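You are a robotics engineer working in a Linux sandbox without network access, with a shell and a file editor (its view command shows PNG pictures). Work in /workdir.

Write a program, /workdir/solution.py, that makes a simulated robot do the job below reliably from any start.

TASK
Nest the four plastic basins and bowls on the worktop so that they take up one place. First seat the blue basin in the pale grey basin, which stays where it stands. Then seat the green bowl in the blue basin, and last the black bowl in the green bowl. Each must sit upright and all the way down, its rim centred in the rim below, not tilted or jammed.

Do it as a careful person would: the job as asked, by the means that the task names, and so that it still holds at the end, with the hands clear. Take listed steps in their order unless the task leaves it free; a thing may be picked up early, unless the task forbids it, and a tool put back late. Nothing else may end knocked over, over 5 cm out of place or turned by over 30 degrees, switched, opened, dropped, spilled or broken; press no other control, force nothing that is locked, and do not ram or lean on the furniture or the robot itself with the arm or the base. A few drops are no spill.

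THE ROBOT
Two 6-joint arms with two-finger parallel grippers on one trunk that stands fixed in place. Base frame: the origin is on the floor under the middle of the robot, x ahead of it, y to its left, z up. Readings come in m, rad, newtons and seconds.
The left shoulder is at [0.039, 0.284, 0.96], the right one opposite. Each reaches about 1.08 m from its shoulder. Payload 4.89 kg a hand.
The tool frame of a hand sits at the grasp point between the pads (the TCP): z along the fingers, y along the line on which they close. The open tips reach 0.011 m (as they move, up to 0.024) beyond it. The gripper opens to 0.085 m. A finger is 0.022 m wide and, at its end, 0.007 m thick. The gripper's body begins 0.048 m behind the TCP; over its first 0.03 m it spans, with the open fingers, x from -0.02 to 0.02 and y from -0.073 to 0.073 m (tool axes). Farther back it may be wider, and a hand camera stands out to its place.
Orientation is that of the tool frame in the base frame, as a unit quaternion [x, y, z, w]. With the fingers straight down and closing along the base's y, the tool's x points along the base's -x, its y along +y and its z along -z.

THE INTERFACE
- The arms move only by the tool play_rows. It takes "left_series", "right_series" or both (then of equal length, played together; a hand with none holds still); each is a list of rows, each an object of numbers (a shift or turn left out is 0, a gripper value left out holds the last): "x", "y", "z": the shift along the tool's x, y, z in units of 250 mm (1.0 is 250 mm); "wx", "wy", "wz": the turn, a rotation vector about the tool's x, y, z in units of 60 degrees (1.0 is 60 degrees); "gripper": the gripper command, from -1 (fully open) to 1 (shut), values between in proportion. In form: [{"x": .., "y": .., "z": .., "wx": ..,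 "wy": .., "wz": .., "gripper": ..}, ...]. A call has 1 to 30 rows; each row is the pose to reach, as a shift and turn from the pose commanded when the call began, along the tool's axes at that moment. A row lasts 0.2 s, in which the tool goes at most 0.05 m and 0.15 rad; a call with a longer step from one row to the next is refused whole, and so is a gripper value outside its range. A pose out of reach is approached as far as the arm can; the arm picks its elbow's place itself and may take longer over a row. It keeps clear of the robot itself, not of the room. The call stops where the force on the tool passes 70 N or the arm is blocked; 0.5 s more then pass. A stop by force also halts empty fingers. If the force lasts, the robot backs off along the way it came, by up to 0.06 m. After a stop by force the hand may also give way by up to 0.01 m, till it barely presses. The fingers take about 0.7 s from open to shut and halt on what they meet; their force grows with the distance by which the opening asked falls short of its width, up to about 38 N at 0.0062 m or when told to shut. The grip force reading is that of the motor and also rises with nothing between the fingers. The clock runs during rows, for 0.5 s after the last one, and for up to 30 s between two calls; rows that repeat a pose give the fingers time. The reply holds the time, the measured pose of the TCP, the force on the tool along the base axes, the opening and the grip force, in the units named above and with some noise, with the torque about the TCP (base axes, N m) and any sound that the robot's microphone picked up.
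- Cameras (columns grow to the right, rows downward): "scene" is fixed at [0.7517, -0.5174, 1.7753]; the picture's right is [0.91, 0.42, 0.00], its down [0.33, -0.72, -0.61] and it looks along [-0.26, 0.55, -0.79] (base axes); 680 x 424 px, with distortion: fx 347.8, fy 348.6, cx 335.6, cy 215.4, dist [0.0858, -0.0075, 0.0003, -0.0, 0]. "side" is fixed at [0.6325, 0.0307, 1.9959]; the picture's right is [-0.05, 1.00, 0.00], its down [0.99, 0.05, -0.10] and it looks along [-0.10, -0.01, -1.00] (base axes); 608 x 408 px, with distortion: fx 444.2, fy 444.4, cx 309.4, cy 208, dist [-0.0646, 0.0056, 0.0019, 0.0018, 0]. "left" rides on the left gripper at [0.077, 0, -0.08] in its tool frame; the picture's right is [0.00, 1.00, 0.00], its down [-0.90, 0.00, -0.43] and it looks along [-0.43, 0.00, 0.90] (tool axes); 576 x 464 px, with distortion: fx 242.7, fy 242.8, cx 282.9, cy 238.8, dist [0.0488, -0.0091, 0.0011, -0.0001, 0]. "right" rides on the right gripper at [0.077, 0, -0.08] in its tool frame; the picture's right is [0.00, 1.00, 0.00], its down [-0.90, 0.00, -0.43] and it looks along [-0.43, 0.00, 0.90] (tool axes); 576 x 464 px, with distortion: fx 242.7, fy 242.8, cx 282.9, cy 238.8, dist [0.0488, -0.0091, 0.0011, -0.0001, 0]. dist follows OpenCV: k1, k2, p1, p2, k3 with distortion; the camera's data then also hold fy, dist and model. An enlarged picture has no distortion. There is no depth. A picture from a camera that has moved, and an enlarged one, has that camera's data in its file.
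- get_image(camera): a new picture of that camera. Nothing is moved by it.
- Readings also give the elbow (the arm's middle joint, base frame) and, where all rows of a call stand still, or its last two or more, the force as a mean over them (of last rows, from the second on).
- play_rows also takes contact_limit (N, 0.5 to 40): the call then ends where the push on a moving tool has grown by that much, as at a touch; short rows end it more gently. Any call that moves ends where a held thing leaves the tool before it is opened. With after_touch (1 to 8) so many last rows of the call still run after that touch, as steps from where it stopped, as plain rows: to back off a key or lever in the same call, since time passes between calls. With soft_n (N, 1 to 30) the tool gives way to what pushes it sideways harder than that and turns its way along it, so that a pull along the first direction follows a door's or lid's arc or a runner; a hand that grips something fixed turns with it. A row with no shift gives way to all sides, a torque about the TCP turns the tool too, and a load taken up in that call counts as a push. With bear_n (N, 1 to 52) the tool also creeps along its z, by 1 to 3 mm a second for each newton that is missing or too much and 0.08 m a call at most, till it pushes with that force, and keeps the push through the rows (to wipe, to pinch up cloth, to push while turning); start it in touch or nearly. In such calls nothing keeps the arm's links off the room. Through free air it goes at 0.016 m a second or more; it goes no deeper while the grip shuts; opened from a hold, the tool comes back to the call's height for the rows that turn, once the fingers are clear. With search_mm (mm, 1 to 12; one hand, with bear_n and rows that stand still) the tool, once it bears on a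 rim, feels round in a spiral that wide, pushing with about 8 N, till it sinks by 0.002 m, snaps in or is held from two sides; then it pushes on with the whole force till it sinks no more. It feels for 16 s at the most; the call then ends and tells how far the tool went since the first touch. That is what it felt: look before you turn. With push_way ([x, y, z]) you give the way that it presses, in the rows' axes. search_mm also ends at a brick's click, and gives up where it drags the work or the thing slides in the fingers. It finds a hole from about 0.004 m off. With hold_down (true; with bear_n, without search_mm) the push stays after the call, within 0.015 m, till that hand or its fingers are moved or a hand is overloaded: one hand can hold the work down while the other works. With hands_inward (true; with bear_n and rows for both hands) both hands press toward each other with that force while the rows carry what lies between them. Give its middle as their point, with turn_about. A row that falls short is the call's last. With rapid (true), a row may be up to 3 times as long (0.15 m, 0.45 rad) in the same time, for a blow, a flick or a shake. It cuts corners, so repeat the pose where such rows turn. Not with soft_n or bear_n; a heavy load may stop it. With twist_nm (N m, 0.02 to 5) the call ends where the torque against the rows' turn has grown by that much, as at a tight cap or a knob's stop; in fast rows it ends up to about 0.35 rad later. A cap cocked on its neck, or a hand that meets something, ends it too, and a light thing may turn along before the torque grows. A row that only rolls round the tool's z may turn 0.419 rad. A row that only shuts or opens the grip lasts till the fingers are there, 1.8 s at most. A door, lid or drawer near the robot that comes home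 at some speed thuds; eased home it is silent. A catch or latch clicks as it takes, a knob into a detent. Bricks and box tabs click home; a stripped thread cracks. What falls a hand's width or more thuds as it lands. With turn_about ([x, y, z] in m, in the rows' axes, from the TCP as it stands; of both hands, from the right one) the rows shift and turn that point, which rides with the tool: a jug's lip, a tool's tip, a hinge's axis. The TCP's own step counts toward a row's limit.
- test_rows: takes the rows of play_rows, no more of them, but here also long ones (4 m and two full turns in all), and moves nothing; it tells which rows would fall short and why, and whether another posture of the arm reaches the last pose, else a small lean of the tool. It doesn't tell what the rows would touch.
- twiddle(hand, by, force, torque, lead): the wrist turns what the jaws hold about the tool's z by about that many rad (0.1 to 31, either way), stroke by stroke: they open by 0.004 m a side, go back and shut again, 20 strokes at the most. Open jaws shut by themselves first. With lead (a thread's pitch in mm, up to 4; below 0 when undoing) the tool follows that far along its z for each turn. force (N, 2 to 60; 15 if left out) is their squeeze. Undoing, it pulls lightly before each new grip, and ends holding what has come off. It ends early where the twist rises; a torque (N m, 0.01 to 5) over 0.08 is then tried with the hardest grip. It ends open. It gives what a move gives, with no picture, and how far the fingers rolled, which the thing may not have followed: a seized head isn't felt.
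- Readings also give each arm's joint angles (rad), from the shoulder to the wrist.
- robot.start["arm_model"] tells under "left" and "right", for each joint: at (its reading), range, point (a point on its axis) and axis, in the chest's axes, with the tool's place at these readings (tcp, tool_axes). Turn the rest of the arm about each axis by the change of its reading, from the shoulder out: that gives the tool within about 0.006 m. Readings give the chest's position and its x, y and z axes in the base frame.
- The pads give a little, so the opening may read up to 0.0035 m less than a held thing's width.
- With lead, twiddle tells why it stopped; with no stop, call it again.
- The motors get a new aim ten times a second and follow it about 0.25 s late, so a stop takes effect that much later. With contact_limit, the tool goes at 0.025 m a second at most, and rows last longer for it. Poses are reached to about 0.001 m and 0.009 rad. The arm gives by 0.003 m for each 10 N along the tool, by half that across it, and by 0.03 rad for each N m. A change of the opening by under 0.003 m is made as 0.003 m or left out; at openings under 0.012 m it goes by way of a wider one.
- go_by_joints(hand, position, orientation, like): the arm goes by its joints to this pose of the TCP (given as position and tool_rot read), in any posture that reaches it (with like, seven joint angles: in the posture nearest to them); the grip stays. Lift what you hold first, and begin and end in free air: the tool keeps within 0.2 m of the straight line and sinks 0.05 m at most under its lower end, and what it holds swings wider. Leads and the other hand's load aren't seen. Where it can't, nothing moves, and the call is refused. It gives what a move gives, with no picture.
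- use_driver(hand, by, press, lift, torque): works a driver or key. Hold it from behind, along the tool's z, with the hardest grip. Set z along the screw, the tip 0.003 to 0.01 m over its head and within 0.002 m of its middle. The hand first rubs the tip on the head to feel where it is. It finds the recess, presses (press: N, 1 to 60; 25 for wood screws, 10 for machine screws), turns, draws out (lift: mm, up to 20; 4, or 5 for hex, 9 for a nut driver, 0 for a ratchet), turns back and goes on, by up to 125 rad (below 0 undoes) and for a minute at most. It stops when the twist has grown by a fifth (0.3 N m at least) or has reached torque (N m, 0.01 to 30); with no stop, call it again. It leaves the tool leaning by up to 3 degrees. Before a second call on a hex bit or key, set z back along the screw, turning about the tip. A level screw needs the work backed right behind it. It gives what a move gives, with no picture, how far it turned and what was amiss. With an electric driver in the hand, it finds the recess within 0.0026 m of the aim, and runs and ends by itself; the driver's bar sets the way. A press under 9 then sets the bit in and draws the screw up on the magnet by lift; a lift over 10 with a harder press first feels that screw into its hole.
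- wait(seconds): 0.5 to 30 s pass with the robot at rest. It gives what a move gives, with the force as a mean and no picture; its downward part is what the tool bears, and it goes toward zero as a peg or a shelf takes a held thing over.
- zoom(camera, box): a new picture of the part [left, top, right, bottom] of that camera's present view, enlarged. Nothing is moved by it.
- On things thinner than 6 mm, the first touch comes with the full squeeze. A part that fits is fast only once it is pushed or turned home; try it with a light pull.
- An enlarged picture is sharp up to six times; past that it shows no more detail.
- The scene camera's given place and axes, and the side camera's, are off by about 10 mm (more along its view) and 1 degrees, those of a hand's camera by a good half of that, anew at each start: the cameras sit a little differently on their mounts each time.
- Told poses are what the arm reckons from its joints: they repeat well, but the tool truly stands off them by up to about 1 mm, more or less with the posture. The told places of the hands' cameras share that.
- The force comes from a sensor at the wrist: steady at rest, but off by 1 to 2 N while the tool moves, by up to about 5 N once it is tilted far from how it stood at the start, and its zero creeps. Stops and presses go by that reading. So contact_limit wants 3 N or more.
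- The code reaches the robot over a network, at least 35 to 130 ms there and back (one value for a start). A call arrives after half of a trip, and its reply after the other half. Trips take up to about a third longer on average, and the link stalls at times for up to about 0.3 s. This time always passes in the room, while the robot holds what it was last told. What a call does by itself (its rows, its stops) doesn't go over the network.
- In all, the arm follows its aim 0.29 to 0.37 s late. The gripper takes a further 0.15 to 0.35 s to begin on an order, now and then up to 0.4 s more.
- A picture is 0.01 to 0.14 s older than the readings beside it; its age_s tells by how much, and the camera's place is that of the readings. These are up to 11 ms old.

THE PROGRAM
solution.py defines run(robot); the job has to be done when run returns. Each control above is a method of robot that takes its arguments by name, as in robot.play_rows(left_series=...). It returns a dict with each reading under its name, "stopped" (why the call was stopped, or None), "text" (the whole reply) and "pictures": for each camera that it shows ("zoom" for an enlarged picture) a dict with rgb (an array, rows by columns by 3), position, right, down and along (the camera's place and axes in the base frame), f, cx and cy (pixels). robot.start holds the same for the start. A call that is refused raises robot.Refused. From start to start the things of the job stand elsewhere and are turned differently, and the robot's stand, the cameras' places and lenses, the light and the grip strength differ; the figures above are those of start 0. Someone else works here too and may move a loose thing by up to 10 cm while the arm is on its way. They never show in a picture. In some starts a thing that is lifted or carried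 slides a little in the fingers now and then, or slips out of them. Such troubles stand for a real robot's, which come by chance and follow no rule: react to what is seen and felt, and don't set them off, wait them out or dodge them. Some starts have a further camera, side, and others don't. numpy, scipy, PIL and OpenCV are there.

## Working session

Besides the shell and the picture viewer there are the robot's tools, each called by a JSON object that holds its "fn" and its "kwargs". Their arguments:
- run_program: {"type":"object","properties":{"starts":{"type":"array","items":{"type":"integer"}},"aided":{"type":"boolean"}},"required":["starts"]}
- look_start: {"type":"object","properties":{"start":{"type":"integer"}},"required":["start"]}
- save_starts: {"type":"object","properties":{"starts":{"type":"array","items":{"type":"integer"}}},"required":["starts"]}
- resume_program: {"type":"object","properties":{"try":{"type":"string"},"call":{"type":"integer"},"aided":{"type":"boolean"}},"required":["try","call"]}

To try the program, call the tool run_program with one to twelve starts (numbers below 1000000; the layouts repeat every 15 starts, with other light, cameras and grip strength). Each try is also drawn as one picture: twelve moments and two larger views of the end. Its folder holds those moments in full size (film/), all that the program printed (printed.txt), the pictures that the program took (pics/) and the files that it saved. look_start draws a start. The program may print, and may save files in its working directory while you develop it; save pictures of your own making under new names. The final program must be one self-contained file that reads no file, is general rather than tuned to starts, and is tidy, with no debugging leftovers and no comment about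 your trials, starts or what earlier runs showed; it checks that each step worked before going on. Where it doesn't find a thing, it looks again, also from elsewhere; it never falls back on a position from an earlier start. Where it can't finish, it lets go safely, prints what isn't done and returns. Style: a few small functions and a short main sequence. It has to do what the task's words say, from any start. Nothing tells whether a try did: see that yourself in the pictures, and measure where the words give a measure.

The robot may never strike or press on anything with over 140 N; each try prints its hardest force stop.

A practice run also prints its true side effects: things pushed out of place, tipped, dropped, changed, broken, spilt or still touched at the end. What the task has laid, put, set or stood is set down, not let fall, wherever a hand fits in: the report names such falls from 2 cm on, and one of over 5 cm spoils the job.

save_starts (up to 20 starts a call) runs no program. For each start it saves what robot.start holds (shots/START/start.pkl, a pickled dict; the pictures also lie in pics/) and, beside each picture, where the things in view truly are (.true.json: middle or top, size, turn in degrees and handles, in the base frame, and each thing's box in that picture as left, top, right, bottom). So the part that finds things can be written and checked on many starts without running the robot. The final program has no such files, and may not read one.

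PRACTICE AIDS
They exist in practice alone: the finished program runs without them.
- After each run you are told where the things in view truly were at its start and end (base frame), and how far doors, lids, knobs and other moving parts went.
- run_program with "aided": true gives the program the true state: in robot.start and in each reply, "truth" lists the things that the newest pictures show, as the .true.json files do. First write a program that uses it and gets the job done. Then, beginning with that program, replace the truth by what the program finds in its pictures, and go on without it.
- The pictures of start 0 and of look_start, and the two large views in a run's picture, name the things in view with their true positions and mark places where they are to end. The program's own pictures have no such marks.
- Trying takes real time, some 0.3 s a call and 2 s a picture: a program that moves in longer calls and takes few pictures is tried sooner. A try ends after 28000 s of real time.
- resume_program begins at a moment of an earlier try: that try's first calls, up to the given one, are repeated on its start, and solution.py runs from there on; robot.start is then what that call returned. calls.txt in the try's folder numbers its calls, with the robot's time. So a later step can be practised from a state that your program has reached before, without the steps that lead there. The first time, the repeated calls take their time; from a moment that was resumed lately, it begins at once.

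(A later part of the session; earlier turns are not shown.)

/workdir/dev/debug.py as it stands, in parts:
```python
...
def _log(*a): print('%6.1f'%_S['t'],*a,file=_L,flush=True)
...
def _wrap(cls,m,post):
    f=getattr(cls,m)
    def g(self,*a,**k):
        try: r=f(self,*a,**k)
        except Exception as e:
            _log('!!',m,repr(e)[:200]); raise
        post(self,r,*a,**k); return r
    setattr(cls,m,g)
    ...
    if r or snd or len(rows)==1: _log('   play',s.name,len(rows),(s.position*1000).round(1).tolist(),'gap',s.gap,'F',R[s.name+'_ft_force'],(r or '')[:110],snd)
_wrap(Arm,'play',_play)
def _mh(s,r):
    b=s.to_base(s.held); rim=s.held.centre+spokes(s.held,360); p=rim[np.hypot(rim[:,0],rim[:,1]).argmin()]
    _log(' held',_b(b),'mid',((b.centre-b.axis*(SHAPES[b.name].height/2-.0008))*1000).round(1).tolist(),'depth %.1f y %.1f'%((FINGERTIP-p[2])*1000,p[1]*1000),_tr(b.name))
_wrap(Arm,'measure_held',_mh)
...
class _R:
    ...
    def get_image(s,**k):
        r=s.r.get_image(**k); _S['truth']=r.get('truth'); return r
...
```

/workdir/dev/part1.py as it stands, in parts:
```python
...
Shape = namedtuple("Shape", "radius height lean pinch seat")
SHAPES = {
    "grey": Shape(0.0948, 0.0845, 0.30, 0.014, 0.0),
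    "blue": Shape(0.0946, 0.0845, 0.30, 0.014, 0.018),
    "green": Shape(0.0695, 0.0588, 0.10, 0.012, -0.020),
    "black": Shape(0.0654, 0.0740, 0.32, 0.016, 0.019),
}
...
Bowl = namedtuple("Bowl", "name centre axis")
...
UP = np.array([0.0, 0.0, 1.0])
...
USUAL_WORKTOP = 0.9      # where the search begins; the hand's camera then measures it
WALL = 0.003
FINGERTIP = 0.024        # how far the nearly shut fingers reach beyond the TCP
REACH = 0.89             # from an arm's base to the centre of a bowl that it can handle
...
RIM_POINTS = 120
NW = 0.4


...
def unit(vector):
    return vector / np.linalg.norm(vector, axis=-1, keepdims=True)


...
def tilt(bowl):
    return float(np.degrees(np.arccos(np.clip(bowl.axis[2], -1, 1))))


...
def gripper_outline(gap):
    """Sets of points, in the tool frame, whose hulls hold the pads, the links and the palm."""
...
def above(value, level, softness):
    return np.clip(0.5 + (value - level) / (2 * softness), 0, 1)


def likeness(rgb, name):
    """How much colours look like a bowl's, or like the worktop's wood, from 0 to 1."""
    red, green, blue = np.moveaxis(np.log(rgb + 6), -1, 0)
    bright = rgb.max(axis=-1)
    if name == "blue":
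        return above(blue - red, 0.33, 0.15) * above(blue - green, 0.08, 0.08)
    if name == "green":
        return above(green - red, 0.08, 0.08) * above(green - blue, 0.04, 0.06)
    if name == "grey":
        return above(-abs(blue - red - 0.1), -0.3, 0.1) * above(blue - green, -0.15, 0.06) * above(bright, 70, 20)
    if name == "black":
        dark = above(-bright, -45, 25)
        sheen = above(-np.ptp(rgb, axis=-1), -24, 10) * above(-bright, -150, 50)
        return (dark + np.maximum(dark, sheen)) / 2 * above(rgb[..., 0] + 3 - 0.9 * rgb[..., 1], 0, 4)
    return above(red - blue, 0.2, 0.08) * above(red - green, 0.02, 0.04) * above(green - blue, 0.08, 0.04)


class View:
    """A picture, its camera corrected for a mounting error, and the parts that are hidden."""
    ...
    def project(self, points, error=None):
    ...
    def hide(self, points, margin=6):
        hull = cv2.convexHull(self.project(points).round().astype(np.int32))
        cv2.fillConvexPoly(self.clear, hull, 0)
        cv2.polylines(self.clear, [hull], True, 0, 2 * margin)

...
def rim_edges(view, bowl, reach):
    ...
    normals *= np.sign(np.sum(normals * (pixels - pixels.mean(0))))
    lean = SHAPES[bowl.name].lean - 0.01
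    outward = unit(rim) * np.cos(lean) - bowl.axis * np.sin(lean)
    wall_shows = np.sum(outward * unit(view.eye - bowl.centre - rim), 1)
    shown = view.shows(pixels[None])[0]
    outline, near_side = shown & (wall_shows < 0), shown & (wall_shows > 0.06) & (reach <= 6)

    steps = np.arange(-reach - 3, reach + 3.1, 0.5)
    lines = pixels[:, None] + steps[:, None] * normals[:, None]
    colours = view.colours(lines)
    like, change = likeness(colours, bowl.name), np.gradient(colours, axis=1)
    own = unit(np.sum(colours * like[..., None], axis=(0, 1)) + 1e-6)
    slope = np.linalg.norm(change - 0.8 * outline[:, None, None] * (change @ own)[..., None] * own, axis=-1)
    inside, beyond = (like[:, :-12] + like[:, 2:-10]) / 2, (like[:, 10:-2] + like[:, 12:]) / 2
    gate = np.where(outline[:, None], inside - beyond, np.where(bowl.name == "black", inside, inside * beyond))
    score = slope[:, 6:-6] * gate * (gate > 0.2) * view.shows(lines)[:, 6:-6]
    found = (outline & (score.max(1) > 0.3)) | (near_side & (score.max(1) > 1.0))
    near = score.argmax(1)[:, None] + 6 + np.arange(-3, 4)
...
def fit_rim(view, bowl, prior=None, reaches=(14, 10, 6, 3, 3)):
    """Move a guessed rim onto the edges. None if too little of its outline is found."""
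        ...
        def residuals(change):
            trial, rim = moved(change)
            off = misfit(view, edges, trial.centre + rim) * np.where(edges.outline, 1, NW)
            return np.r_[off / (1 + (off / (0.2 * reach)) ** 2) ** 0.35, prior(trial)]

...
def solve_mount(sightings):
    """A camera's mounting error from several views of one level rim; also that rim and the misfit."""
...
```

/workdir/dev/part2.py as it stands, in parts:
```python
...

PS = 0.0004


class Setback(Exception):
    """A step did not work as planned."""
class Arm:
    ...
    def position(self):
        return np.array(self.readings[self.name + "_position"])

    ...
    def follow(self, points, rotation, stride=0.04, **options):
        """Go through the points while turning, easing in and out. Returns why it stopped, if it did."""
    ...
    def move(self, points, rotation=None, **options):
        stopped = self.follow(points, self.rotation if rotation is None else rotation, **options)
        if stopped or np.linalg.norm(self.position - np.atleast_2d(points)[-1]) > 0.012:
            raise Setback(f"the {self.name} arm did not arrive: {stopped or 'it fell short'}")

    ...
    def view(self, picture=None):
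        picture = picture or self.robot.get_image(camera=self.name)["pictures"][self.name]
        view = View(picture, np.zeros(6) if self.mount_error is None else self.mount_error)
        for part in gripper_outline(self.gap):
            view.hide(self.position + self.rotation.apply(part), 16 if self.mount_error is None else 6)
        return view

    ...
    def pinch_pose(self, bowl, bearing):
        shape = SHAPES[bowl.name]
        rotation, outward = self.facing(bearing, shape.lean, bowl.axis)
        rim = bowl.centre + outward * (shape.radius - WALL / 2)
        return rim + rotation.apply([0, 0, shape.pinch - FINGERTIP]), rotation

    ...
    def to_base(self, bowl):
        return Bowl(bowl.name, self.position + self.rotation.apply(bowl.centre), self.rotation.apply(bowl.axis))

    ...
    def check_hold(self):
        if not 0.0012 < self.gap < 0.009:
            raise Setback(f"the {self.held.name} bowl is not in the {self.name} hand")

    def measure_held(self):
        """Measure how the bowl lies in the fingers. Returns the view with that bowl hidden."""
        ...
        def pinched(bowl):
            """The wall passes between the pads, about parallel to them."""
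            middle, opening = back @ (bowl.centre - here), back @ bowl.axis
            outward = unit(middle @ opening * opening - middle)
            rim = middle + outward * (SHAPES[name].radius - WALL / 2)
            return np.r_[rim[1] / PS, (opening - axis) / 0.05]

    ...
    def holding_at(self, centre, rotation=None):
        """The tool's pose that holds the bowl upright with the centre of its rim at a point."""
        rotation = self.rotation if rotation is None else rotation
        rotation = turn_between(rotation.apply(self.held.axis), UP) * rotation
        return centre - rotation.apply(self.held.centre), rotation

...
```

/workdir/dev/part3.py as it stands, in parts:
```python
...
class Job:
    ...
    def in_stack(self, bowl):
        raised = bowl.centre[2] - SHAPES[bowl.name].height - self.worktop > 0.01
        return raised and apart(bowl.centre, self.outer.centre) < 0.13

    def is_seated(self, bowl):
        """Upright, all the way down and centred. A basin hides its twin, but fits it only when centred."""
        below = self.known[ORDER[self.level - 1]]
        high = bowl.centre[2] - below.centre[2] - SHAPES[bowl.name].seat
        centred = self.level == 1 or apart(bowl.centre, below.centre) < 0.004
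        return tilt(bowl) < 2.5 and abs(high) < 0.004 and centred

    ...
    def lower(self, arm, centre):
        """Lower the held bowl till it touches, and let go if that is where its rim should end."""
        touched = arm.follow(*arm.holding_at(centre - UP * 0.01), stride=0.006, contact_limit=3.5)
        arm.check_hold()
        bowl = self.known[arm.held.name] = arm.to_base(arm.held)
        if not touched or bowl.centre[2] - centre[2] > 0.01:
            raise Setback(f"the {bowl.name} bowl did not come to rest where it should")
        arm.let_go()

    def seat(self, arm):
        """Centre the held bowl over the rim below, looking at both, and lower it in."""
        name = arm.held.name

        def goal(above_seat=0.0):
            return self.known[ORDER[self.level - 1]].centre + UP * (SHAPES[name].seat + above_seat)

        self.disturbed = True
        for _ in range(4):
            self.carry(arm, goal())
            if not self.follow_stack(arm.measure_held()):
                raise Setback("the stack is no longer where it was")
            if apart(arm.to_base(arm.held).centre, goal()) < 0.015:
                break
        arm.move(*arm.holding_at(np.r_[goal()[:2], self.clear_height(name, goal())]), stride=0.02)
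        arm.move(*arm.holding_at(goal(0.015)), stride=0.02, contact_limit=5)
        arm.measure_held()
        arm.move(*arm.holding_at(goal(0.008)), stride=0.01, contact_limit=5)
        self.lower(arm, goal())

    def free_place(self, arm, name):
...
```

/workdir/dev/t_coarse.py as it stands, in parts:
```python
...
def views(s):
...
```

View /workdir/dev/m.png

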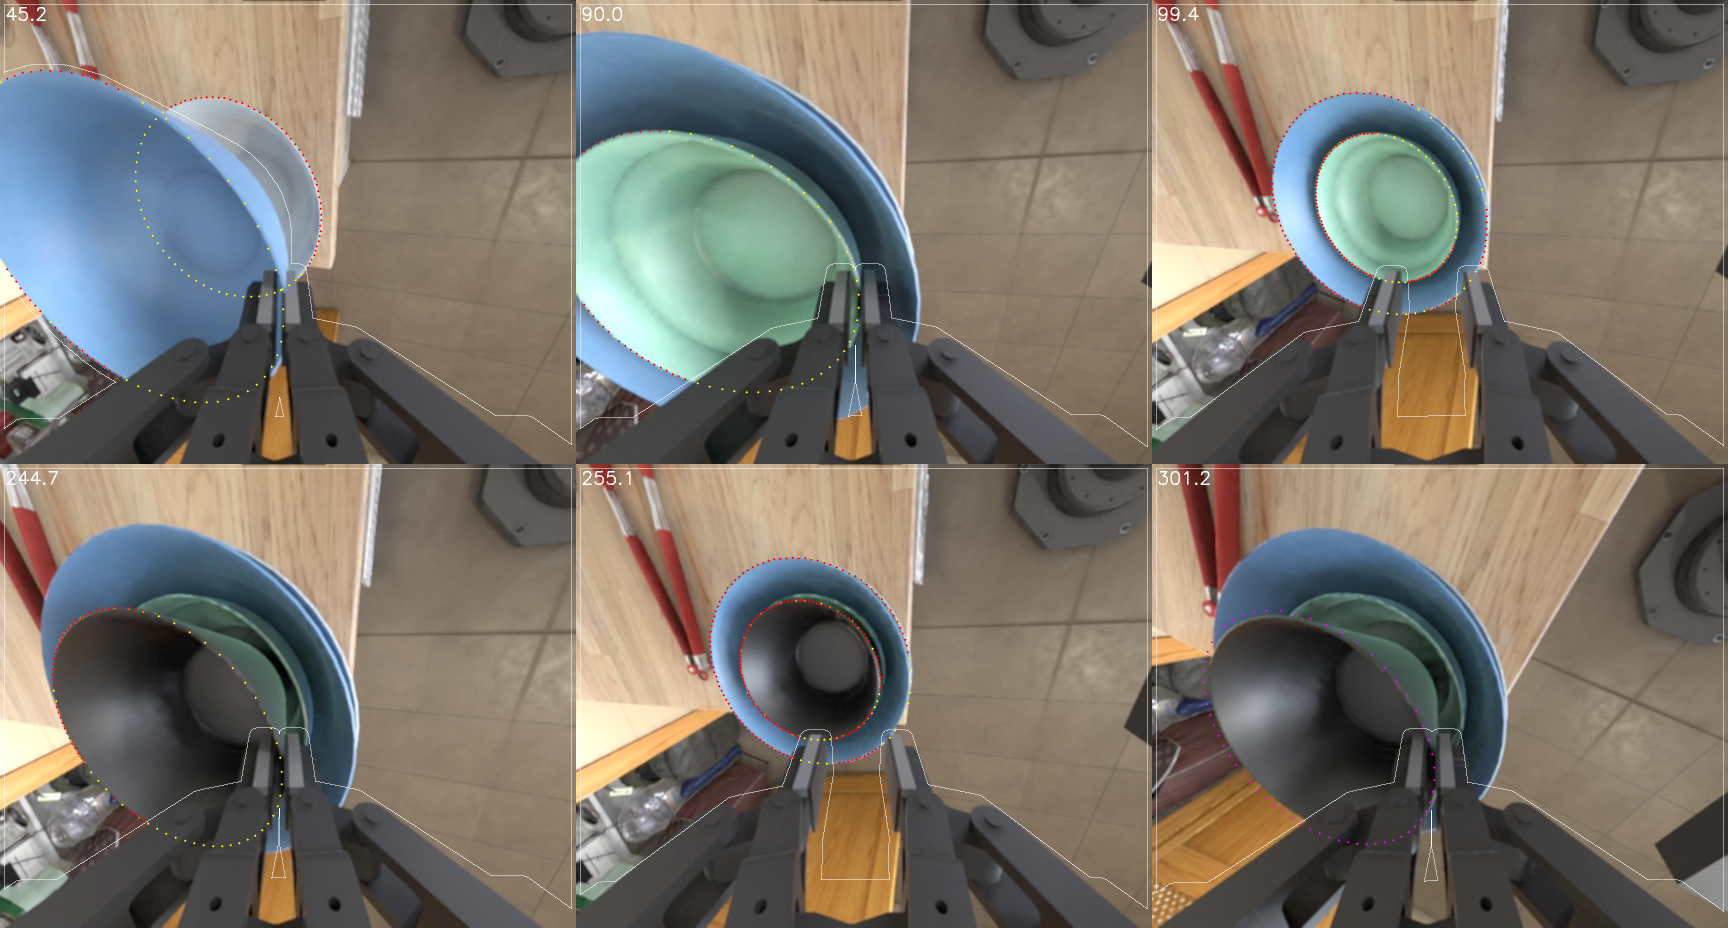

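```bash
cd /workdir/dev; cat > h_lip.py <<'E'
import pickle,glob,sys,numpy as np
import part1 as P
from part1 import *
from multiprocessing import Pool
BASE={'grey':(.095,.086),'blue':(.095,.086),'green':(.07,.06),'black':(.066,.076)}
def things(T):
    T=T.get('things',T) if isinstance(T,dict) else T
    return [t for t in T if 'centre' in t and 'size' in t and ('bowl' in t['name'] or 'basin' in t['name'])]
RUNS={d:pickle.load(open(d,'rb')) for d in sorted(glob.glob('../runs/008*/views.pkl'))}
def mk(v,err):
    m=v[4]; view=View(v[1],np.zeros(6) if err is None else err); R=Rotation.from_quat(m['quat'])
    for part in gripper_outline(m['gap']): view.hide(m['pos']+R.apply(part),6 if err is not None else 16)
    return view
def trial(args):
    lip,dr,inset=args
    for n,(r,h) in BASE.items(): SHAPES[n]=SHAPES[n]._replace(radius=r-dr,height=h-0.0015)
    def misfit(view,edges,points,error=None):
        return np.sum((view.project(points,error)-edges.pixels)*edges.normals,1)+edges.outline*lip*view.picture['f']/((points-view.eye)@view.axes[2])
    P.misfit=misfit
    res={}
    for d,V in RUNS.items():
        errs={}
        for hand in ('left','right'):
            C=[v for v in V if v[4] and v[4]['hand']==hand and not v[2].any()][-4:]
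            if len(C)<4: continue
            S=[]
            for v in C:
                b=Bowl(*max([f[2] for f in v[3] if f[2]],key=lambda r:len(r[1]))[0]); view=mk(v,None); S.append((view,fit_rim(view,b,None,(6,3,3))))
            e,b,rms=solve_mount(S); errs[hand]=e
            res.setdefault('cal',[]).append([rms,1000*(b.centre[2]-SHAPES[b.name].height-.9)])
        for v in V:
            m=v[4]
            if not m or not v[2].any() or not m['truth'] or ('52' in d and v[0]>59): continue
            F=[f[2] for f in v[3] if f[2] and (not m['held'] or f[0][0]==m['held'][0])]
            if not F: continue
            b=Bowl(*max([f for f in F if f[0][0]==F[0][0][0]],key=lambda r:len(r[1]))[0]); name=b.name; view=mk(v,errs[m['hand']])
            R=Rotation.from_quat(m['quat']); here=m['pos']; back=R.inv().as_matrix(); prior=None
            if m['held']:
                axis=m['held'][2]
                def prior(b):
                    middle,opening=back@(b.centre-here),back@b.axis
                    outward=unit(middle@opening*opening-middle)
                    rim=middle+outward*(BASE[name][0]-0.0015-inset*BASE[name][0])
                    return np.r_[rim[1]/0.001,(opening-axis)/0.05]
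            f=fit_rim(view,b,prior,(6,3,3))
            if not f: continue
            b=f.bowl; mid=b.centre-b.axis*(BASE[name][1]/2-.0015)
            tr=min([t for t in things(m['truth']) if abs(t['size'][2]-BASE[name][1])<.002],key=lambda t:np.linalg.norm(mid-t['centre']))
            e=(mid-tr['centre'])*1000; u=unit(np.r_[(b.centre-here)[:2],0]); w=np.cross(UP,u)
            tt=np.degrees((tr['foot_top_z'][1]-tr['foot_top_z'][0]-tr['size'][2])/tr['size'][0])
            res.setdefault(('held ' if m['held'] else 'rest ')+name,[]).append([e@u,e@w*(1 if m['hand']=='left' else -1),e[2],tilt(b)-tt])
    return 'lip %.4f dr %.4f inset %.3f\n'%args+'\n'.join('  %-11s n%2d mean %s sd %s'%(k,len(v),np.mean(v,0).round(2),np.std(v,0).round(2)) for k,v in sorted(res.items()))
if __name__=='__main__':
    with Pool(4) as p:
        for r in p.map(trial,eval(sys.argv[1])): print(r)
E
nproc; time python3 h_lip.py "[(0,0.0004,0),(0.0015,0.0015,0),(0.0015,0.0019,0),(0.0015,0.0019,0.015)]"
```

```text
2
lip 0.0000 dr 0.0004 inset 0.000
  cal         n 7 mean [ 0.19 -0.22] sd [0.02 1.43]
  held black  n16 mean [ 3.03  1.03 -2.63  0.  ] sd [0.79 0.5  1.76 0.64]
  held blue   n12 mean [ 3.63  0.3  -2.74 -0.41] sd [0.71 0.44 1.48 0.68]
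  held green  n18 mean [ 1.79  0.74 -1.7  -0.11] sd [0.6  0.47 1.89 0.46]
  rest black  n22 mean [ 0.71  0.15 -2.25  0.01] sd [0.88 0.54 2.25 0.61]
  rest blue   n13 mean [ 0.61  0.2  -2.    0.27] sd [0.59 0.49 1.52 0.36]
  rest green  n18 mean [ 0.26  0.06 -0.59  0.55] sd [0.62 0.35 2.16 0.55]
  rest grey   n 4 mean [-0.07  0.13 -1.08  0.21] sd [0.38 0.26 1.39 0.13]
lip 0.0015 dr 0.0015 inset 0.000
  cal         n 7 mean [0.19 0.63] sd [0.03 1.4 ]
  held black  n16 mean [ 1.73  0.59 -1.04 -0.14] sd [0.68 0.56 1.61 0.48]
  held blue   n12 mean [ 2.25  0.07 -0.97 -0.4 ] sd [0.7  0.45 1.4  0.43]
  held green  n18 mean [ 1.33  0.41 -0.45 -0.29] sd [0.38 0.47 1.72 0.44]
  rest black  n22 mean [ 0.56  0.11 -1.14  0.02] sd [0.78 0.53 2.09 0.66]
  rest blue   n13 mean [ 0.48  0.04 -0.74  0.22] sd [0.58 0.48 1.41 0.37]
  rest green  n18 mean [ 0.12 -0.17  0.32  0.1 ] sd [0.53 0.38 1.96 0.3 ]
  rest grey   n 4 mean [-0.16 -0.    0.13  0.21] sd [0.39 0.25 1.26 0.08]
lip 0.0015 dr 0.0019 inset 0.000
  cal         n 7 mean [ 0.19 -0.72] sd [0.02 1.11]
  held black  n16 mean [ 2.17  0.57 -2.99 -0.15] sd [0.63 0.5  1.26 0.48]
  held blue   n12 mean [ 2.62  0.06 -2.65 -0.42] sd [0.76 0.45 1.43 0.49]
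  held green  n18 mean [ 1.28  0.35 -2.26 -0.29] sd [0.38 0.47 1.53 0.38]
  rest black  n22 mean [ 0.46 -0.01 -2.34  0.05] sd [0.76 0.53 1.8  0.66]
  rest blue   n13 mean [ 0.46  0.06 -1.93  0.22] sd [0.6  0.48 1.37 0.37]
  rest green  n18 mean [-0.09 -0.25 -0.87  0.13] sd [0.54 0.37 1.63 0.29]
  rest grey   n 4 mean [-0.2   0.01 -0.98  0.25] sd [0.39 0.25 1.2  0.08]
lip 0.0015 dr 0.0019 inset 0.015
  cal         n 7 mean [ 0.19 -0.72] sd [0.02 1.11]
  held black  n16 mean [ 1.32  0.4  -2.48 -0.16] sd [0.61 0.51 1.33 0.41]
  held blue   n12 mean [ 1.24  0.14 -2.01 -0.34] sd [0.65 0.48 1.42 0.29]
  held green  n18 mean [ 0.44  0.19 -1.62 -0.41] sd [0.37 0.47 1.51 0.36]
  rest black  n22 mean [ 0.46 -0.01 -2.34  0.05] sd [0.76 0.53 1.8  0.66]
  rest blue   n13 mean [ 0.46  0.06 -1.93  0.22] sd [0.6  0.48 1.37 0.37]
  rest green  n18 mean [-0.09 -0.25 -0.87  0.13] sd [0.54 0.37 1.63 0.29]
  rest grey   n 4 mean [-0.2   0.01 -0.98  0.25] sd [0.39 0.25 1.2  0.08]
real	0m13.457s
user	0m19.647s
sys	0m0.627s
```

```bash
cd /workdir/dev; python3 h_lip.py "[(0.0015,0.0012,0.02),(0.0015,0.0015,0.025),(0.002,0.0018,0.02),(0.0025,0.0022,0.02)]"
```

```text
lip 0.0015 dr 0.0012 inset 0.020
  cal         n 7 mean [0.19 1.64] sd [0.04 1.62]
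  held black  n14 mean [ 0.4   0.46  0.86 -0.15] sd [0.67 0.61 1.97 0.33]
  held blue   n12 mean [ 0.37  0.22  1.1  -0.28] sd [0.56 0.51 1.48 0.23]
  held green  n15 mean [ 0.26  0.27  1.12 -0.39] sd [0.33 0.53 1.35 0.47]
  rest black  n22 mean [ 0.65  0.2  -0.27  0.02] sd [0.82 0.54 2.34 0.62]
  rest blue   n13 mean [0.47 0.03 0.2  0.2 ] sd [0.56 0.48 1.47 0.38]
  rest green  n18 mean [ 0.28 -0.1   1.21  0.09] sd [0.53 0.38 2.22 0.31]
  rest grey   n 4 mean [-0.14 -0.01  0.99  0.18] sd [0.41 0.25 1.33 0.08]
lip 0.0015 dr 0.0015 inset 0.025
  cal         n 7 mean [0.19 0.63] sd [0.03 1.4 ]
  held black  n16 mean [ 0.39  0.32 -0.25 -0.12] sd [0.65 0.57 1.69 0.39]
  held blue   n12 mean [ 0.29  0.21 -0.01 -0.25] sd [0.57 0.51 1.43 0.23]
  held green  n18 mean [ 0.1   0.2   0.53 -0.39] sd [0.36 0.49 1.72 0.43]
  rest black  n22 mean [ 0.56  0.11 -1.14  0.02] sd [0.78 0.53 2.09 0.66]
  rest blue   n13 mean [ 0.48  0.04 -0.74  0.22] sd [0.58 0.48 1.41 0.37]
  rest green  n18 mean [ 0.12 -0.17  0.32  0.1 ] sd [0.53 0.38 1.96 0.3 ]
  rest grey   n 4 mean [-0.16 -0.    0.13  0.21] sd [0.39 0.25 1.26 0.08]
lip 0.0020 dr 0.0018 inset 0.020
  cal         n 7 mean [0.2  1.09] sd [0.03 1.45]
  held black  n16 mean [ 0.52  0.55 -0.05  0.09] sd [0.72 0.56 1.67 0.49]
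  held blue   n11 mean [ 0.25  0.53  0.37 -0.31] sd [0.86 0.59 1.63 0.3 ]
  held green  n 6 mean [ 0.38  0.61 -0.42 -0.27] sd [0.37 0.51 1.32 0.29]
  rest black  n22 mean [ 0.55  0.12 -0.67  0.06] sd [0.78 0.54 2.14 0.65]
  rest blue   n13 mean [ 0.42 -0.02 -0.15  0.21] sd [0.56 0.49 1.43 0.37]
  rest green  n18 mean [ 0.17 -0.19  0.68  0.22] sd [0.52 0.38 1.98 0.4 ]
  rest grey   n 4 mean [-0.19 -0.06  0.7   0.2 ] sd [0.4  0.24 1.29 0.08]
lip 0.0025 dr 0.0022 inset 0.020
  cal         n 7 mean [0.2  1.33] sd [0.04 1.6 ]
  held black  n 4 mean [ 1.43  1.13 -1.23  0.14] sd [0.5  0.41 1.07 0.34]
  held blue   n 1 mean [ 4.19  1.79 -4.91 -1.17] sd [0. 0. 0. 0.]
  rest black  n22 mean [ 0.56  0.15 -0.44  0.14] sd [0.81 0.58 2.29 0.61]
  rest blue   n13 mean [ 0.45 -0.01  0.07  0.19] sd [0.54 0.49 1.45 0.38]
  rest green  n18 mean [ 0.23 -0.17  0.69  0.46] sd [0.53 0.4  2.04 0.6 ]
  rest grey   n 4 mean [-0.23 -0.06  1.01  0.34] sd [0.39 0.25 1.33 0.17]
```

```bash
cd /workdir/dev; python3 - <<'E'
import re
s=open('part1.py').read()
s=s.replace('''    "grey": Shape(0.0948, 0.0845, 0.30, 0.014, 0.0),
    "blue": Shape(0.0946, 0.0845, 0.30, 0.014, 0.018),
    "green": Shape(0.0695, 0.0588, 0.10, 0.012, -0.020),
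    "black": Shape(0.0654, 0.0740, 0.32, 0.016, 0.019),''','''    "grey": Shape(0.0935, 0.0845, 0.30, 0.013, 0.0),
    "blue": Shape(0.0935, 0.0845, 0.30, 0.013, 0.010),
    "green": Shape(0.0685, 0.0585, 0.10, 0.012, -0.021),
    "black": Shape(0.0645, 0.0745, 0.32, 0.014, 0.020),''')
s=s.replace("WALL = 0.003\n","LIP = 0.0015             # half the thickness of a wall and of its rounded rim\nPINCHED = 0.975          # a pinched wall lies at this share of the rim's radius\n")
s=s.replace("NW = 0.4\n","")
s=s.replace("np.where(edges.outline, 1, NW)","np.where(edges.outline, 1, 0.4)")
s=s.replace('''    lines = pixels[:, None] + steps[:, None] * normals[:, None]
''','''    lip = outline * LIP * view.picture["f"] / np.maximum((bowl.centre + rim - view.eye) @ view.axes[2], 0.03)
    lines = pixels[:, None] + (lip[:, None] + steps)[..., None] * normals[:, None]
''')
s=s.replace('''    if name == "black":
        dark = above(-bright, -45, 25)
        sheen = above(-np.ptp(rgb, axis=-1), -24, 10) * above(-bright, -150, 50)
        return (dark + np.maximum(dark, sheen)) / 2 * above(rgb[..., 0] + 3 - 0.9 * rgb[..., 1], 0, 4)
    return above(red - blue, 0.2, 0.08) * above(red - green, 0.02, 0.04) * above(green - blue, 0.08, 0.04)
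''','''    dark = above(-bright, -45, 25)
    sheen = above(-np.ptp(rgb, axis=-1), -24, 10) * above(-bright, -150, 50)
    return (dark + np.maximum(dark, sheen)) / 2 * above(rgb[..., 0] + 3 - 0.9 * rgb[..., 1], 0, 4)
''').replace("like a bowl's, or like the worktop's wood, from 0 to 1","like a bowl's, from 0 to 1")
open('part1.py','w').write(s)
s=open('part2.py').read()
s=s.replace("PS = 0.0004\n\n\n","")
s=s.replace("outward * (shape.radius - WALL / 2)","outward * shape.radius * PINCHED").replace("outward * (SHAPES[name].radius - WALL / 2)","outward * SHAPES[name].radius * PINCHED").replace("rim[1] / PS","rim[1] / 0.001")
s=s.replace("0.0012 < self.gap < 0.009","0.0012 < self.gap < 0.0043")
open('part2.py','w').write(s)
s=open('part3.py').read()
s=s.replace("self.worktop > 0.01\n","self.worktop > 0.005\n")
s=s.replace('''        return tilt(bowl) < 2.5 and abs(high) < 0.004 and centred''','''        return tilt(bowl) < 4.5 and abs(high) < 0.012 and centred''').replace("below.centre) < 0.004","below.centre) < 0.006")
s=s.replace('''        arm.move(*arm.holding_at(goal(0.015)), stride=0.02, contact_limit=5)
        arm.measure_held()
        arm.move(*arm.holding_at(goal(0.008)), stride=0.01, contact_limit=5)
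        self.lower(arm, goal())
''','''        arm.move(*arm.holding_at(goal(0.02)), stride=0.02, contact_limit=5)
        arm.measure_held()
        if name == "blue":
            self.turn_till_lowest(arm, goal())
        else:
            arm.move(*arm.holding_at(goal(0.008)), stride=0.01, contact_limit=5)
        self.lower(arm, goal())

    def turn_till_lowest(self, arm, centre):
        """A basin sinks into its twin only at certain turns: feel for the one at which it goes deepest."""
        start, heights = arm.rotation, {}

        def turn_to(angle):
            arm.move(*arm.holding_at(centre + UP * 0.016, Rotation.from_euler("z", angle, degrees=True) * start))

        for angle in range(-15, 16, 5):
            turn_to(angle)
            arm.follow(*arm.holding_at(centre - UP * 0.004), stride=0.004, contact_limit=3)
            arm.check_hold()
            heights[angle] = arm.to_base(arm.held).centre[2]
            _log("probe", angle, round(1000 * (heights[angle] - centre[2]), 1))
            arm.move(*arm.holding_at(centre + UP * 0.016))
        turn_to(min(heights, key=heights.get))
''')
s=s.replace("bowl.centre[2] - centre[2] > 0.01:","bowl.centre[2] - centre[2] > 0.014:")
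open('part3.py','w').write(s)
s=open('debug.py').read()
s=s.replace('''_wrap(Arm,'play',_play)''','''    if VERBOSE and s.name=='left' and s.position[2]<1.075 and s.position[1]>0.22:
        T=s.robot.r.get_image(camera='left').get('truth') or []
        if isinstance(T,dict): T=T.get('things',T)
        _log('      T',(s.position*1000).round(1).tolist(),'g%.1f'%(s.gap*1000),R['left_ft_force'],'; '.join('%s %s y%d t%.1f'%({.086:'B',.06:'G',.076:'K'}.get(t['size'][2]),[round(x*1000) for x in t['centre']],t['yaw'],57.3*(t['foot_top_z'][1]-t['foot_top_z'][0]-t['size'][2])/t['size'][0]) for t in T if 'centre' in t and ('bowl' in t['name'] or 'basin' in t['name']) and t['centre'][1]>0.22))
VERBOSE=True
_wrap(Arm,'play',_play)''')
s=s.replace("SHAPES[b.name].height/2-.0008","SHAPES[b.name].height/2-.0007")
open('debug.py','w').write(s)
E
cat part1.py part2.py part3.py debug.py > ../solution.py; python3 -c "import ast;ast.parse(open('../solution.py').read())"; grep -n "WALL" ../solution.py
```

```text
(no output)
```

{"fn": "run_program", "kwargs": {"starts": [0,52], "aided": true}}

```text
start 0: the program ran to its end; ended at 346 s after 237 calls; force stops 0; side effects: none; picture: runs/009_start0/film.png
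truly, at the start (base frame, m): mixing basin middle [0.623, 0.122, 0.943], turned 104.0 degrees; mixing basin top [0.602, 0.39, 0.904], turned 145.0 degrees; plastic bowl middle [0.608, -0.12, 0.93], turned -77.0 degrees; mixing basin top [0.623, 0.122, 0.904], turned 104.0 degrees; plastic bowl middle [0.594, -0.3, 0.938], turned 88.0 degrees; mint bowl top [0.608, -0.12, 0.904], turned -77.0 degrees; mixing basin middle [0.602, 0.39, 0.943], turned 145.0 degrees; tongs middle [0.825, 0.285, 0.915], turned -87.0 degrees
truly, at the end (base frame, m): mixing basin middle [0.601, 0.39, 0.953], turned 145.0 degrees; mixing basin top [0.601, 0.39, 0.904], turned 145.0 degrees; plastic bowl middle [0.6, 0.39, 0.946], turned -48.0 degrees; mixing basin top [0.601, 0.39, 0.914], turned 145.0 degrees; plastic bowl middle [0.594, -0.3, 0.938], turned 88.0 degrees; mint bowl top [0.599, 0.391, 0.92], turned -48.0 degrees; mixing basin middle [0.601, 0.39, 0.943], turned 145.0 degrees
truly, parts that move: top left kitchen bench drawer slides from 0 (shut) to 635 (open) mm: 0 at the start, 0 to 0 on the way, 0 at the end; kitchen scale tare button slides from 0 (shut) to 2 (open) mm: -0 at the start, -0 to -0 on the way, -0 at the end; kettle switch turns from 0 (shut) to 14 (open) degrees: 0 at the start, 0 to 0 on the way, 0 at the end
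The blue bowl is seated.
Trying again: the green bowl is not in the left hand
Trying again: the green bowl is not in the left hand
Trying again: the green bowl is not in the left hand
Trying again: the green bowl is not in the right hand
Trying again: the green bowl is not in the right hand
Trying again: the green bowl is not in the right hand
Trying again: the green bowl is not in the left hand
Trying again: the green bowl is not in the left hand
Trying again: the green bowl is not in the left hand
The green bowl is seated.
Not done: the black bowl is not seated in the green one.

start 52: the program ran to its end; ended at 339 s after 234 calls; force stops 0; side effects: none; picture: runs/009_start52/film.png
truly, at the start (base frame, m): mixing basin middle [0.604, 0.044, 0.943], turned -167.0 degrees; mixing basin top [0.635, 0.309, 0.904], turned 178.0 degrees; plastic bowl middle [0.62, -0.308, 0.93], turned 161.0 degrees; mixing basin top [0.604, 0.044, 0.904], turned -167.0 degrees; plastic bowl middle [0.571, -0.523, 0.938], turned 101.0 degrees; mint bowl top [0.62, -0.308, 0.904], turned 161.0 degrees; teaspoon middle [0.785, -0.36, 0.907], turned -88.0 degrees
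truly, at the end (base frame, m): mixing basin middle [0.636, 0.31, 0.953], turned -151.0 degrees; mixing basin top [0.636, 0.31, 0.904], turned 179.0 degrees; plastic bowl middle [0.609, 0.044, 0.93], turned -152.0 degrees; mixing basin top [0.636, 0.31, 0.914], turned -151.0 degrees; plastic bowl middle [0.571, -0.523, 0.938], turned 101.0 degrees; mint bowl top [0.609, 0.044, 0.904], turned -152.0 degrees; mixing basin middle [0.636, 0.31, 0.943], turned 179.0 degrees
truly, parts that move: top left kitchen bench drawer slides from 0 (shut) to 635 (open) mm: 0 at the start, 0 to 0 on the way, 0 at the end; kettle switch turns from 0 (shut) to 14 (open) degrees: 0 at the start, 0 to 0 on the way, 0 at the end; second left kitchen bench drawer slides from 0 (shut) to 635 (open) mm: 0 at the start, 0 to 0 on the way, 0 at the end
Trying again: the blue bowl cannot be made out in the hand
Trying again: the blue bowl cannot be made out in the hand
The blue bowl is seated.
Trying again: the green bowl is no longer where it was
Trying again: the green bowl is not in the right hand
Trying again: the green bowl is not in the right hand
Trying again: the green bowl is not in the left hand
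Trying again: the green bowl is not in the left hand
Trying again: the green bowl is not in the left hand
Trying again: the green bowl is not in the left hand
Not done: the green bowl is not seated in the blue one.
Not done: the black bowl is not seated in the green one.
```

```bash
cd /workdir/runs; cut -c1-210 009_start0/log.txt | head -100
```

```text
  11.0    play left 1 [521.3, 382.6, 1105.1] gap 0.0301 F [0.4, -0.3, 0.1]  []
  23.3 calibrated left [-2.0, -1.4, -4.7, 6.2, 0.8, -0.7] grey [601.9, 390.1, 983.5] tilt 0.0 top 0.8990
  28.0 located grey [602.0, 389.9, 983.4] tilt 0.1 | outer grey [602.0, 389.9, 983.4] tilt 0.1  | basin [623, 122, 943] t0; green [608, -120, 930] t0; black [594, -300, 938] t0; basin [602, 390, 943] t0
  31.7 located blue [623.8, 121.7, 982.3] tilt 0.1 | outer grey [602.0, 389.9, 983.4] tilt 0.1  | basin [623, 122, 943] t0; green [608, -120, 930] t0; black [594, -300, 938] t0; basin [602, 390, 943] t0
  32.9    play left 1 [554.3, 146.9, 1104.9] gap 0.0301 F [0.3, 0.5, -0.2]  []
  39.8    play left 1 [540.5, 165.1, 993.5] gap 0.0028 F [0.6, 0.2, 0.9]  []
  41.6  held blue [625.9, 126.0, 1011.7] tilt 1.2 mid [625.2, 125.5, 970.1] depth 13.9 y 2.7  | basin [624, 126, 972] t1; basin [602, 390, 943] t0
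  41.6 pick done
  45.8 carry done
  45.8  held blue [600.6, 389.8, 1093.5] tilt 0.7 mid [600.3, 390.1, 1051.9] depth 14.6 y 2.5  | basin [600, 390, 1053] t0; basin [602, 390, 943] t0
  45.8  stack True grey [602.5, 390.1, 983.4] tilt 0.1  | basin [600, 390, 1053] t0; basin [602, 390, 943] t0
  51.5       T [508.2, 389.5, 1023.2] g2.8 [0.7, 0.3, -0.4] B [602, 390, 973] y132 t0.3; B [602, 390, 943] y145 t-0.0
  51.5  held blue [602.1, 390.4, 1013.7] tilt 0.1 mid [602.0, 390.4, 972.2] depth 15.1 y 2.5  | basin [602, 390, 973] t0; basin [602, 390, 943] t0
  53.7       T [511.7, 413.7, 1018.5] g2.8 [0.9, -0.1, -1.2] B [602, 390, 969] y117 t0.6; B [602, 390, 943] y145 t-0.0
  55.9    play left 9 [511.7, 413.6, 1008.2] gap 0.0028 F [1.1, 0.2, -0.6] stopped in row 7 (left hand): the force on the tool changed by as much as was asked; the commanded pose now li []
  55.9       T [511.7, 413.6, 1008.2] g2.8 [1.1, 0.2, -0.6] B [602, 390, 959] y117 t1.5; B [605, 390, 945] y145 t3.3
  55.9 probe -15 5.7
  57.3       T [510.6, 413.2, 1018.2] g2.8 [0.6, -0.1, -1.7] B [601, 390, 969] y117 t1.2; B [604, 391, 943] y146 t-0.0
  58.7       T [509.8, 405.5, 1018.3] g2.8 [1.3, 0.4, -0.9] B [602, 389, 969] y121 t0.9; B [604, 391, 943] y146 t-0.0
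  60.8    play left 9 [510.2, 405.6, 1009.7] gap 0.0028 F [0.7, -0.1, 0.2] stopped in row 6 (left hand): the force on the tool changed by as much as was asked; the commanded pose now li []
  60.8       T [510.2, 405.6, 1009.7] g2.8 [0.7, -0.1, 0.2] B [602, 389, 961] y121 t0.9; B [603, 390, 944] y146 t1.5
  60.8 probe -10 6.9
  62.1       T [509.8, 405.5, 1018.4] g2.8 [0.7, 0.3, -0.8] B [602, 389, 969] y121 t0.9; B [603, 390, 943] y146 t-0.0
  63.7       T [508.8, 397.7, 1018.7] g2.8 [1.0, 0.4, -1.0] B [602, 389, 969] y126 t0.9; B [603, 390, 943] y146 t-0.0
  65.6    play left 9 [509.5, 397.8, 1010.4] gap 0.0028 F [1.4, -0.2, 0.0] stopped in row 6 (left hand): the force on the tool changed by as much as was asked; the commanded pose now li []
  65.6       T [509.5, 397.8, 1010.4] g2.8 [1.4, -0.2, 0.0] B [603, 389, 962] y126 t1.2; B [602, 390, 943] y146 t0.9
  65.6 probe -5 7.8
  67.0       T [508.3, 397.2, 1018.5] g2.8 [1.2, -0.3, -1.4] B [601, 389, 969] y126 t0.6; B [602, 390, 943] y146 t-0.0
  68.9       T [508.7, 389.0, 1018.8] g2.8 [0.9, 0.5, -1.4] B [602, 390, 969] y132 t0.9; B [602, 390, 943] y146 t-0.0
  70.8    play left 9 [509.0, 388.8, 1011.6] gap 0.0028 F [0.7, -0.1, -0.4] stopped in row 6 (left hand): the force on the tool changed by as much as was asked; the commanded pose now li []
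  70.8       T [509.0, 388.8, 1011.6] g2.8 [0.7, -0.1, -0.4] B [602, 390, 962] y132 t0.9; B [602, 390, 943] y146 t-0.0
  70.8 probe 0 9.0
  72.1       T [508.2, 389.6, 1018.6] g2.8 [1.1, 0.3, -1.2] B [601, 390, 969] y132 t0.9; B [602, 390, 943] y146 t-0.0
  73.7       T [508.9, 380.5, 1018.8] g2.8 [0.5, 0.3, -0.7] B [602, 389, 969] y136 t0.6; B [602, 390, 943] y146 t-0.0
  75.7    play left 9 [509.3, 381.1, 1010.5] gap 0.0028 F [0.9, 0.3, 0.8] stopped in row 6 (left hand): the force on the tool changed by as much as was asked; the commanded pose now li []
  75.7       T [509.3, 381.1, 1010.5] g2.8 [0.9, 0.3, 0.8] B [602, 389, 961] y136 t0.9; B [602, 389, 943] y146 t0.3
  75.7 probe 5 7.8
  77.0       T [508.9, 381.7, 1018.7] g2.8 [0.6, 0.0, -1.1] B [602, 390, 969] y136 t0.9; B [602, 389, 943] y146 t-0.0
  78.5       T [510.1, 372.6, 1018.7] g2.8 [0.7, 0.5, -1.0] B [602, 389, 970] y142 t1.2; B [602, 389, 943] y146 t-0.0
  80.7    play left 9 [509.8, 372.9, 1009.4] gap 0.0028 F [0.9, 0.2, 0.3] stopped in row 7 (left hand): the force on the tool changed by as much as was asked; the commanded pose now li []
  80.7       T [509.8, 372.9, 1009.4] g2.8 [0.9, 0.2, 0.3] B [602, 389, 961] y141 t1.5; B [603, 389, 944] y146 t0.9
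  80.7 probe 10 7.2
  82.0       T [509.7, 372.9, 1018.5] g2.8 [1.0, 0.6, -1.1] B [601, 390, 969] y142 t0.6; B [602, 389, 943] y146 t-0.0
  83.6       T [512.6, 364.8, 1018.7] g2.8 [0.1, 1.0, -0.6] B [603, 390, 969] y147 t0.6; B [602, 389, 943] y146 t-0.0
  85.7    play left 9 [512.7, 364.7, 1008.4] gap 0.0028 F [0.7, 0.2, 0.0] stopped in row 7 (left hand): the force on the tool changed by as much as was asked; the commanded pose now li []
  85.7       T [512.7, 364.7, 1008.4] g2.8 [0.7, 0.2, 0.0] B [603, 390, 959] y147 t0.9; B [604, 391, 945] y146 t3.0
  85.7 probe 15 5.6
  87.1       T [511.5, 365.0, 1018.7] g2.8 [0.5, 0.3, -1.0] B [601, 390, 969] y147 t0.6; B [604, 391, 943] y147 t-0.0
  88.4       T [512.0, 365.2, 1018.1] g2.8 [0.5, 0.0, -0.9] B [602, 390, 969] y146 t0.6; B [604, 391, 943] y147 t-0.0
  90.3    play left 8 [512.4, 365.0, 1008.5] gap 0.0028 F [0.7, 0.4, 0.5] stopped in row 5 (left hand): the force on the tool changed by as much as was asked; the commanded pose now li []
  90.3       T [512.4, 365.0, 1008.5] g2.8 [0.7, 0.4, 0.5] B [602, 390, 960] y146 t0.9; B [605, 391, 944] y146 t1.8
  92.1    play left 1 [512.2, 365.3, 1009.1] gap 0.0081 F [0.4, 0.4, 1.7]  []
  92.1       T [512.2, 365.3, 1009.1] g8.1 [0.4, 0.4, 1.7] B [603, 390, 954] y146 t1.8; B [603, 390, 944] y146 t1.8
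  94.3       T [494.0, 359.8, 1066.1] g8.1 [0.6, 0.1, -0.3] B [604, 391, 953] y146 t-0.0; B [604, 391, 943] y146 t-0.0
  94.3 seat done
  97.6    play left 1 [522.5, 394.7, 1118.9] gap 0.0301 F [0.5, -0.7, -0.2]  []
  97.6 located blue [605.2, 390.6, 992.4] tilt 0.4 | outer grey [602.5, 390.1, 983.4] tilt 0.1  | basin [604, 391, 953] t0; green [608, -120, 930] t0; black [594, -300, 938] t0; basin [604, 391, 943] t0
  97.6 SEATED? True blue tilt 0.4 high -1.0 off 2.8
  97.6 >> The blue bowl is seated.
 102.8 located green [608.9, -120.9, 956.7] tilt 0.3 | outer blue [605.2, 390.6, 992.4] tilt 0.4  | basin [604, 391, 953] t0; green [608, -120, 930] t0; black [594, -300, 938] t0
 104.0    play left 1 [550.9, -71.7, 1077.0] gap 0.0301 F [0.1, 0.7, -0.5]  []
 110.7    play left 1 [559.7, -72.7, 968.6] gap 0.0056 F [0.4, -0.1, -0.1]  []
 110.7 !! pick Setback('the green bowl is not in the left hand')
 110.7 >> Trying again: the green bowl is not in the left hand
 111.8    play left 9 [559.8, -72.8, 968.5] gap 0.0056 F [0.2, 0.5, 0.6] stopped in row 2 (left hand): the force on the tool changed by as much as was asked; the commanded pose now li []
 113.5    play left 1 [559.8, -72.9, 968.5] gap 0.0081 F [0.2, 0.3, 0.0]  []
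 115.5 recover done
 118.2    play left 1 [551.3, -64.0, 1076.9] gap 0.0301 F [0.6, -0.4, -0.6]  []
 118.2 located green [606.9, -122.5, 957.1] tilt 0.2 | outer blue [605.2, 390.6, 992.4] tilt 0.4  | basin [604, 391, 953] t0; green [606, -122, 930] t0; black [594, -300, 938] t0
 119.5    play left 1 [551.3, -64.0, 1076.9] gap 0.0301 F [0.7, -0.5, -0.8]  []
 126.1    play left 1 [558.2, -74.3, 969.0] gap 0.0053 F [0.3, -0.1, 0.3]  []
 126.1 !! pick Setback('the green bowl is not in the left hand')
 126.1 >> Trying again: the green bowl is not in the left hand
 127.2    play left 9 [558.2, -74.5, 968.7] gap 0.0053 F [-0.3, 0.3, 1.4] stopped in row 2 (left hand): the force on the tool changed by as much as was asked; the commanded pose now li []
 128.9    play left 1 [558.2, -74.5, 968.7] gap 0.0081 F [-0.1, 0.3, 0.4]  []
 130.9 recover done
 133.7    play left 1 [550.2, -65.2, 1076.8] gap 0.0301 F [0.9, 0.0, -0.5]  []
 133.7 located green [604.3, -125.0, 957.0] tilt 0.2 | outer blue [605.2, 390.6, 992.4] tilt 0.4  | basin [604, 391, 953] t0; green [604, -124, 930] t0; black [594, -300, 938] t0
 134.9    play left 1 [550.2, -65.2, 1076.7] gap 0.0301 F [1.0, 0.2, -0.2]  []
 141.6    play left 1 [556.1, -76.1, 968.3] gap 0.0 F [0.2, -0.1, 0.1]  []
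 141.6 !! pick Setback('the green bowl is not in the left hand')
 141.6 >> Trying again: the green bowl is not in the left hand
 143.0    play left 1 [556.1, -76.1, 968.3] gap 0.0081 F [0.2, -0.1, 0.4]  []
 145.0 recover done
 148.0    play left 1 [547.6, -68.4, 1077.1] gap 0.0301 F [1.2, -0.2, -0.7]  []
 161.7    play right 1 [606.3, -157.9, 1077.0] gap 0.0295 F [-0.3, 0.2, 0.2]  []
 174.8 calibrated right [9.7, 1.4, 0.5, -3.7, -1.9, 13.7] green [683.8, -174.9, 961.3] tilt 0.0 top 0.8990
 176.6 located green [683.9, -175.2, 961.4] tilt 0.3 | outer blue [605.2, 390.6, 992.4] tilt 0.4  | basin [604, 391, 953] t0; green [684, -174, 930] t0; black [594, -300, 938] t0; basin [604, 391, 943] t0
 178.0    play right 1 [638.1, -241.3, 1080.7] gap 0.0295 F [0.1, -0.1, 0.2]  []
 186.5    play right 1 [616.9, -186.8, 973.9] gap 0.0056 F [0.1, 0.1, 0.2]  []
 186.5 !! pick Setback('the green bowl is not in the right hand')
 186.5 >> Trying again: the green bowl is not in the right hand
 187.6    play right 9 [617.1, -186.7, 973.4] gap 0.0056 F [-0.1, 0.1, 0.9] stopped in row 2 (right hand): the force on the tool changed by as much as was asked; the commanded pose now l []
 189.3    play right 1 [617.0, -186.7, 973.4] gap 0.0081 F [-0.5, -0.3, 0.4]  []
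 191.3 recover done
 194.5    play right 1 [609.1, -204.1, 1082.5] gap 0.0301 F [0.3, 0.4, 0.3]  []
 194.5 located green [684.7, -177.3, 961.6] tilt 0.4 | outer blue [605.2, 390.6, 992.4] tilt 0.4  | basin [604, 391, 953] t0; green [685, -177, 930] t0; black [594, -300, 938] t0; basin [604, 391, 943] t0
 195.8    play right 1 [609.1, -204.1, 1082.5] gap 0.0301 F [-0.1, 0.5, -0.3]  []
 202.8    play right 1 [617.2, -188.0, 974.4] gap 0.0056 F [-0.1, 0.2, 0.7]  []
 202.8 !! pick Setback('the green bowl is not in the right hand')
```

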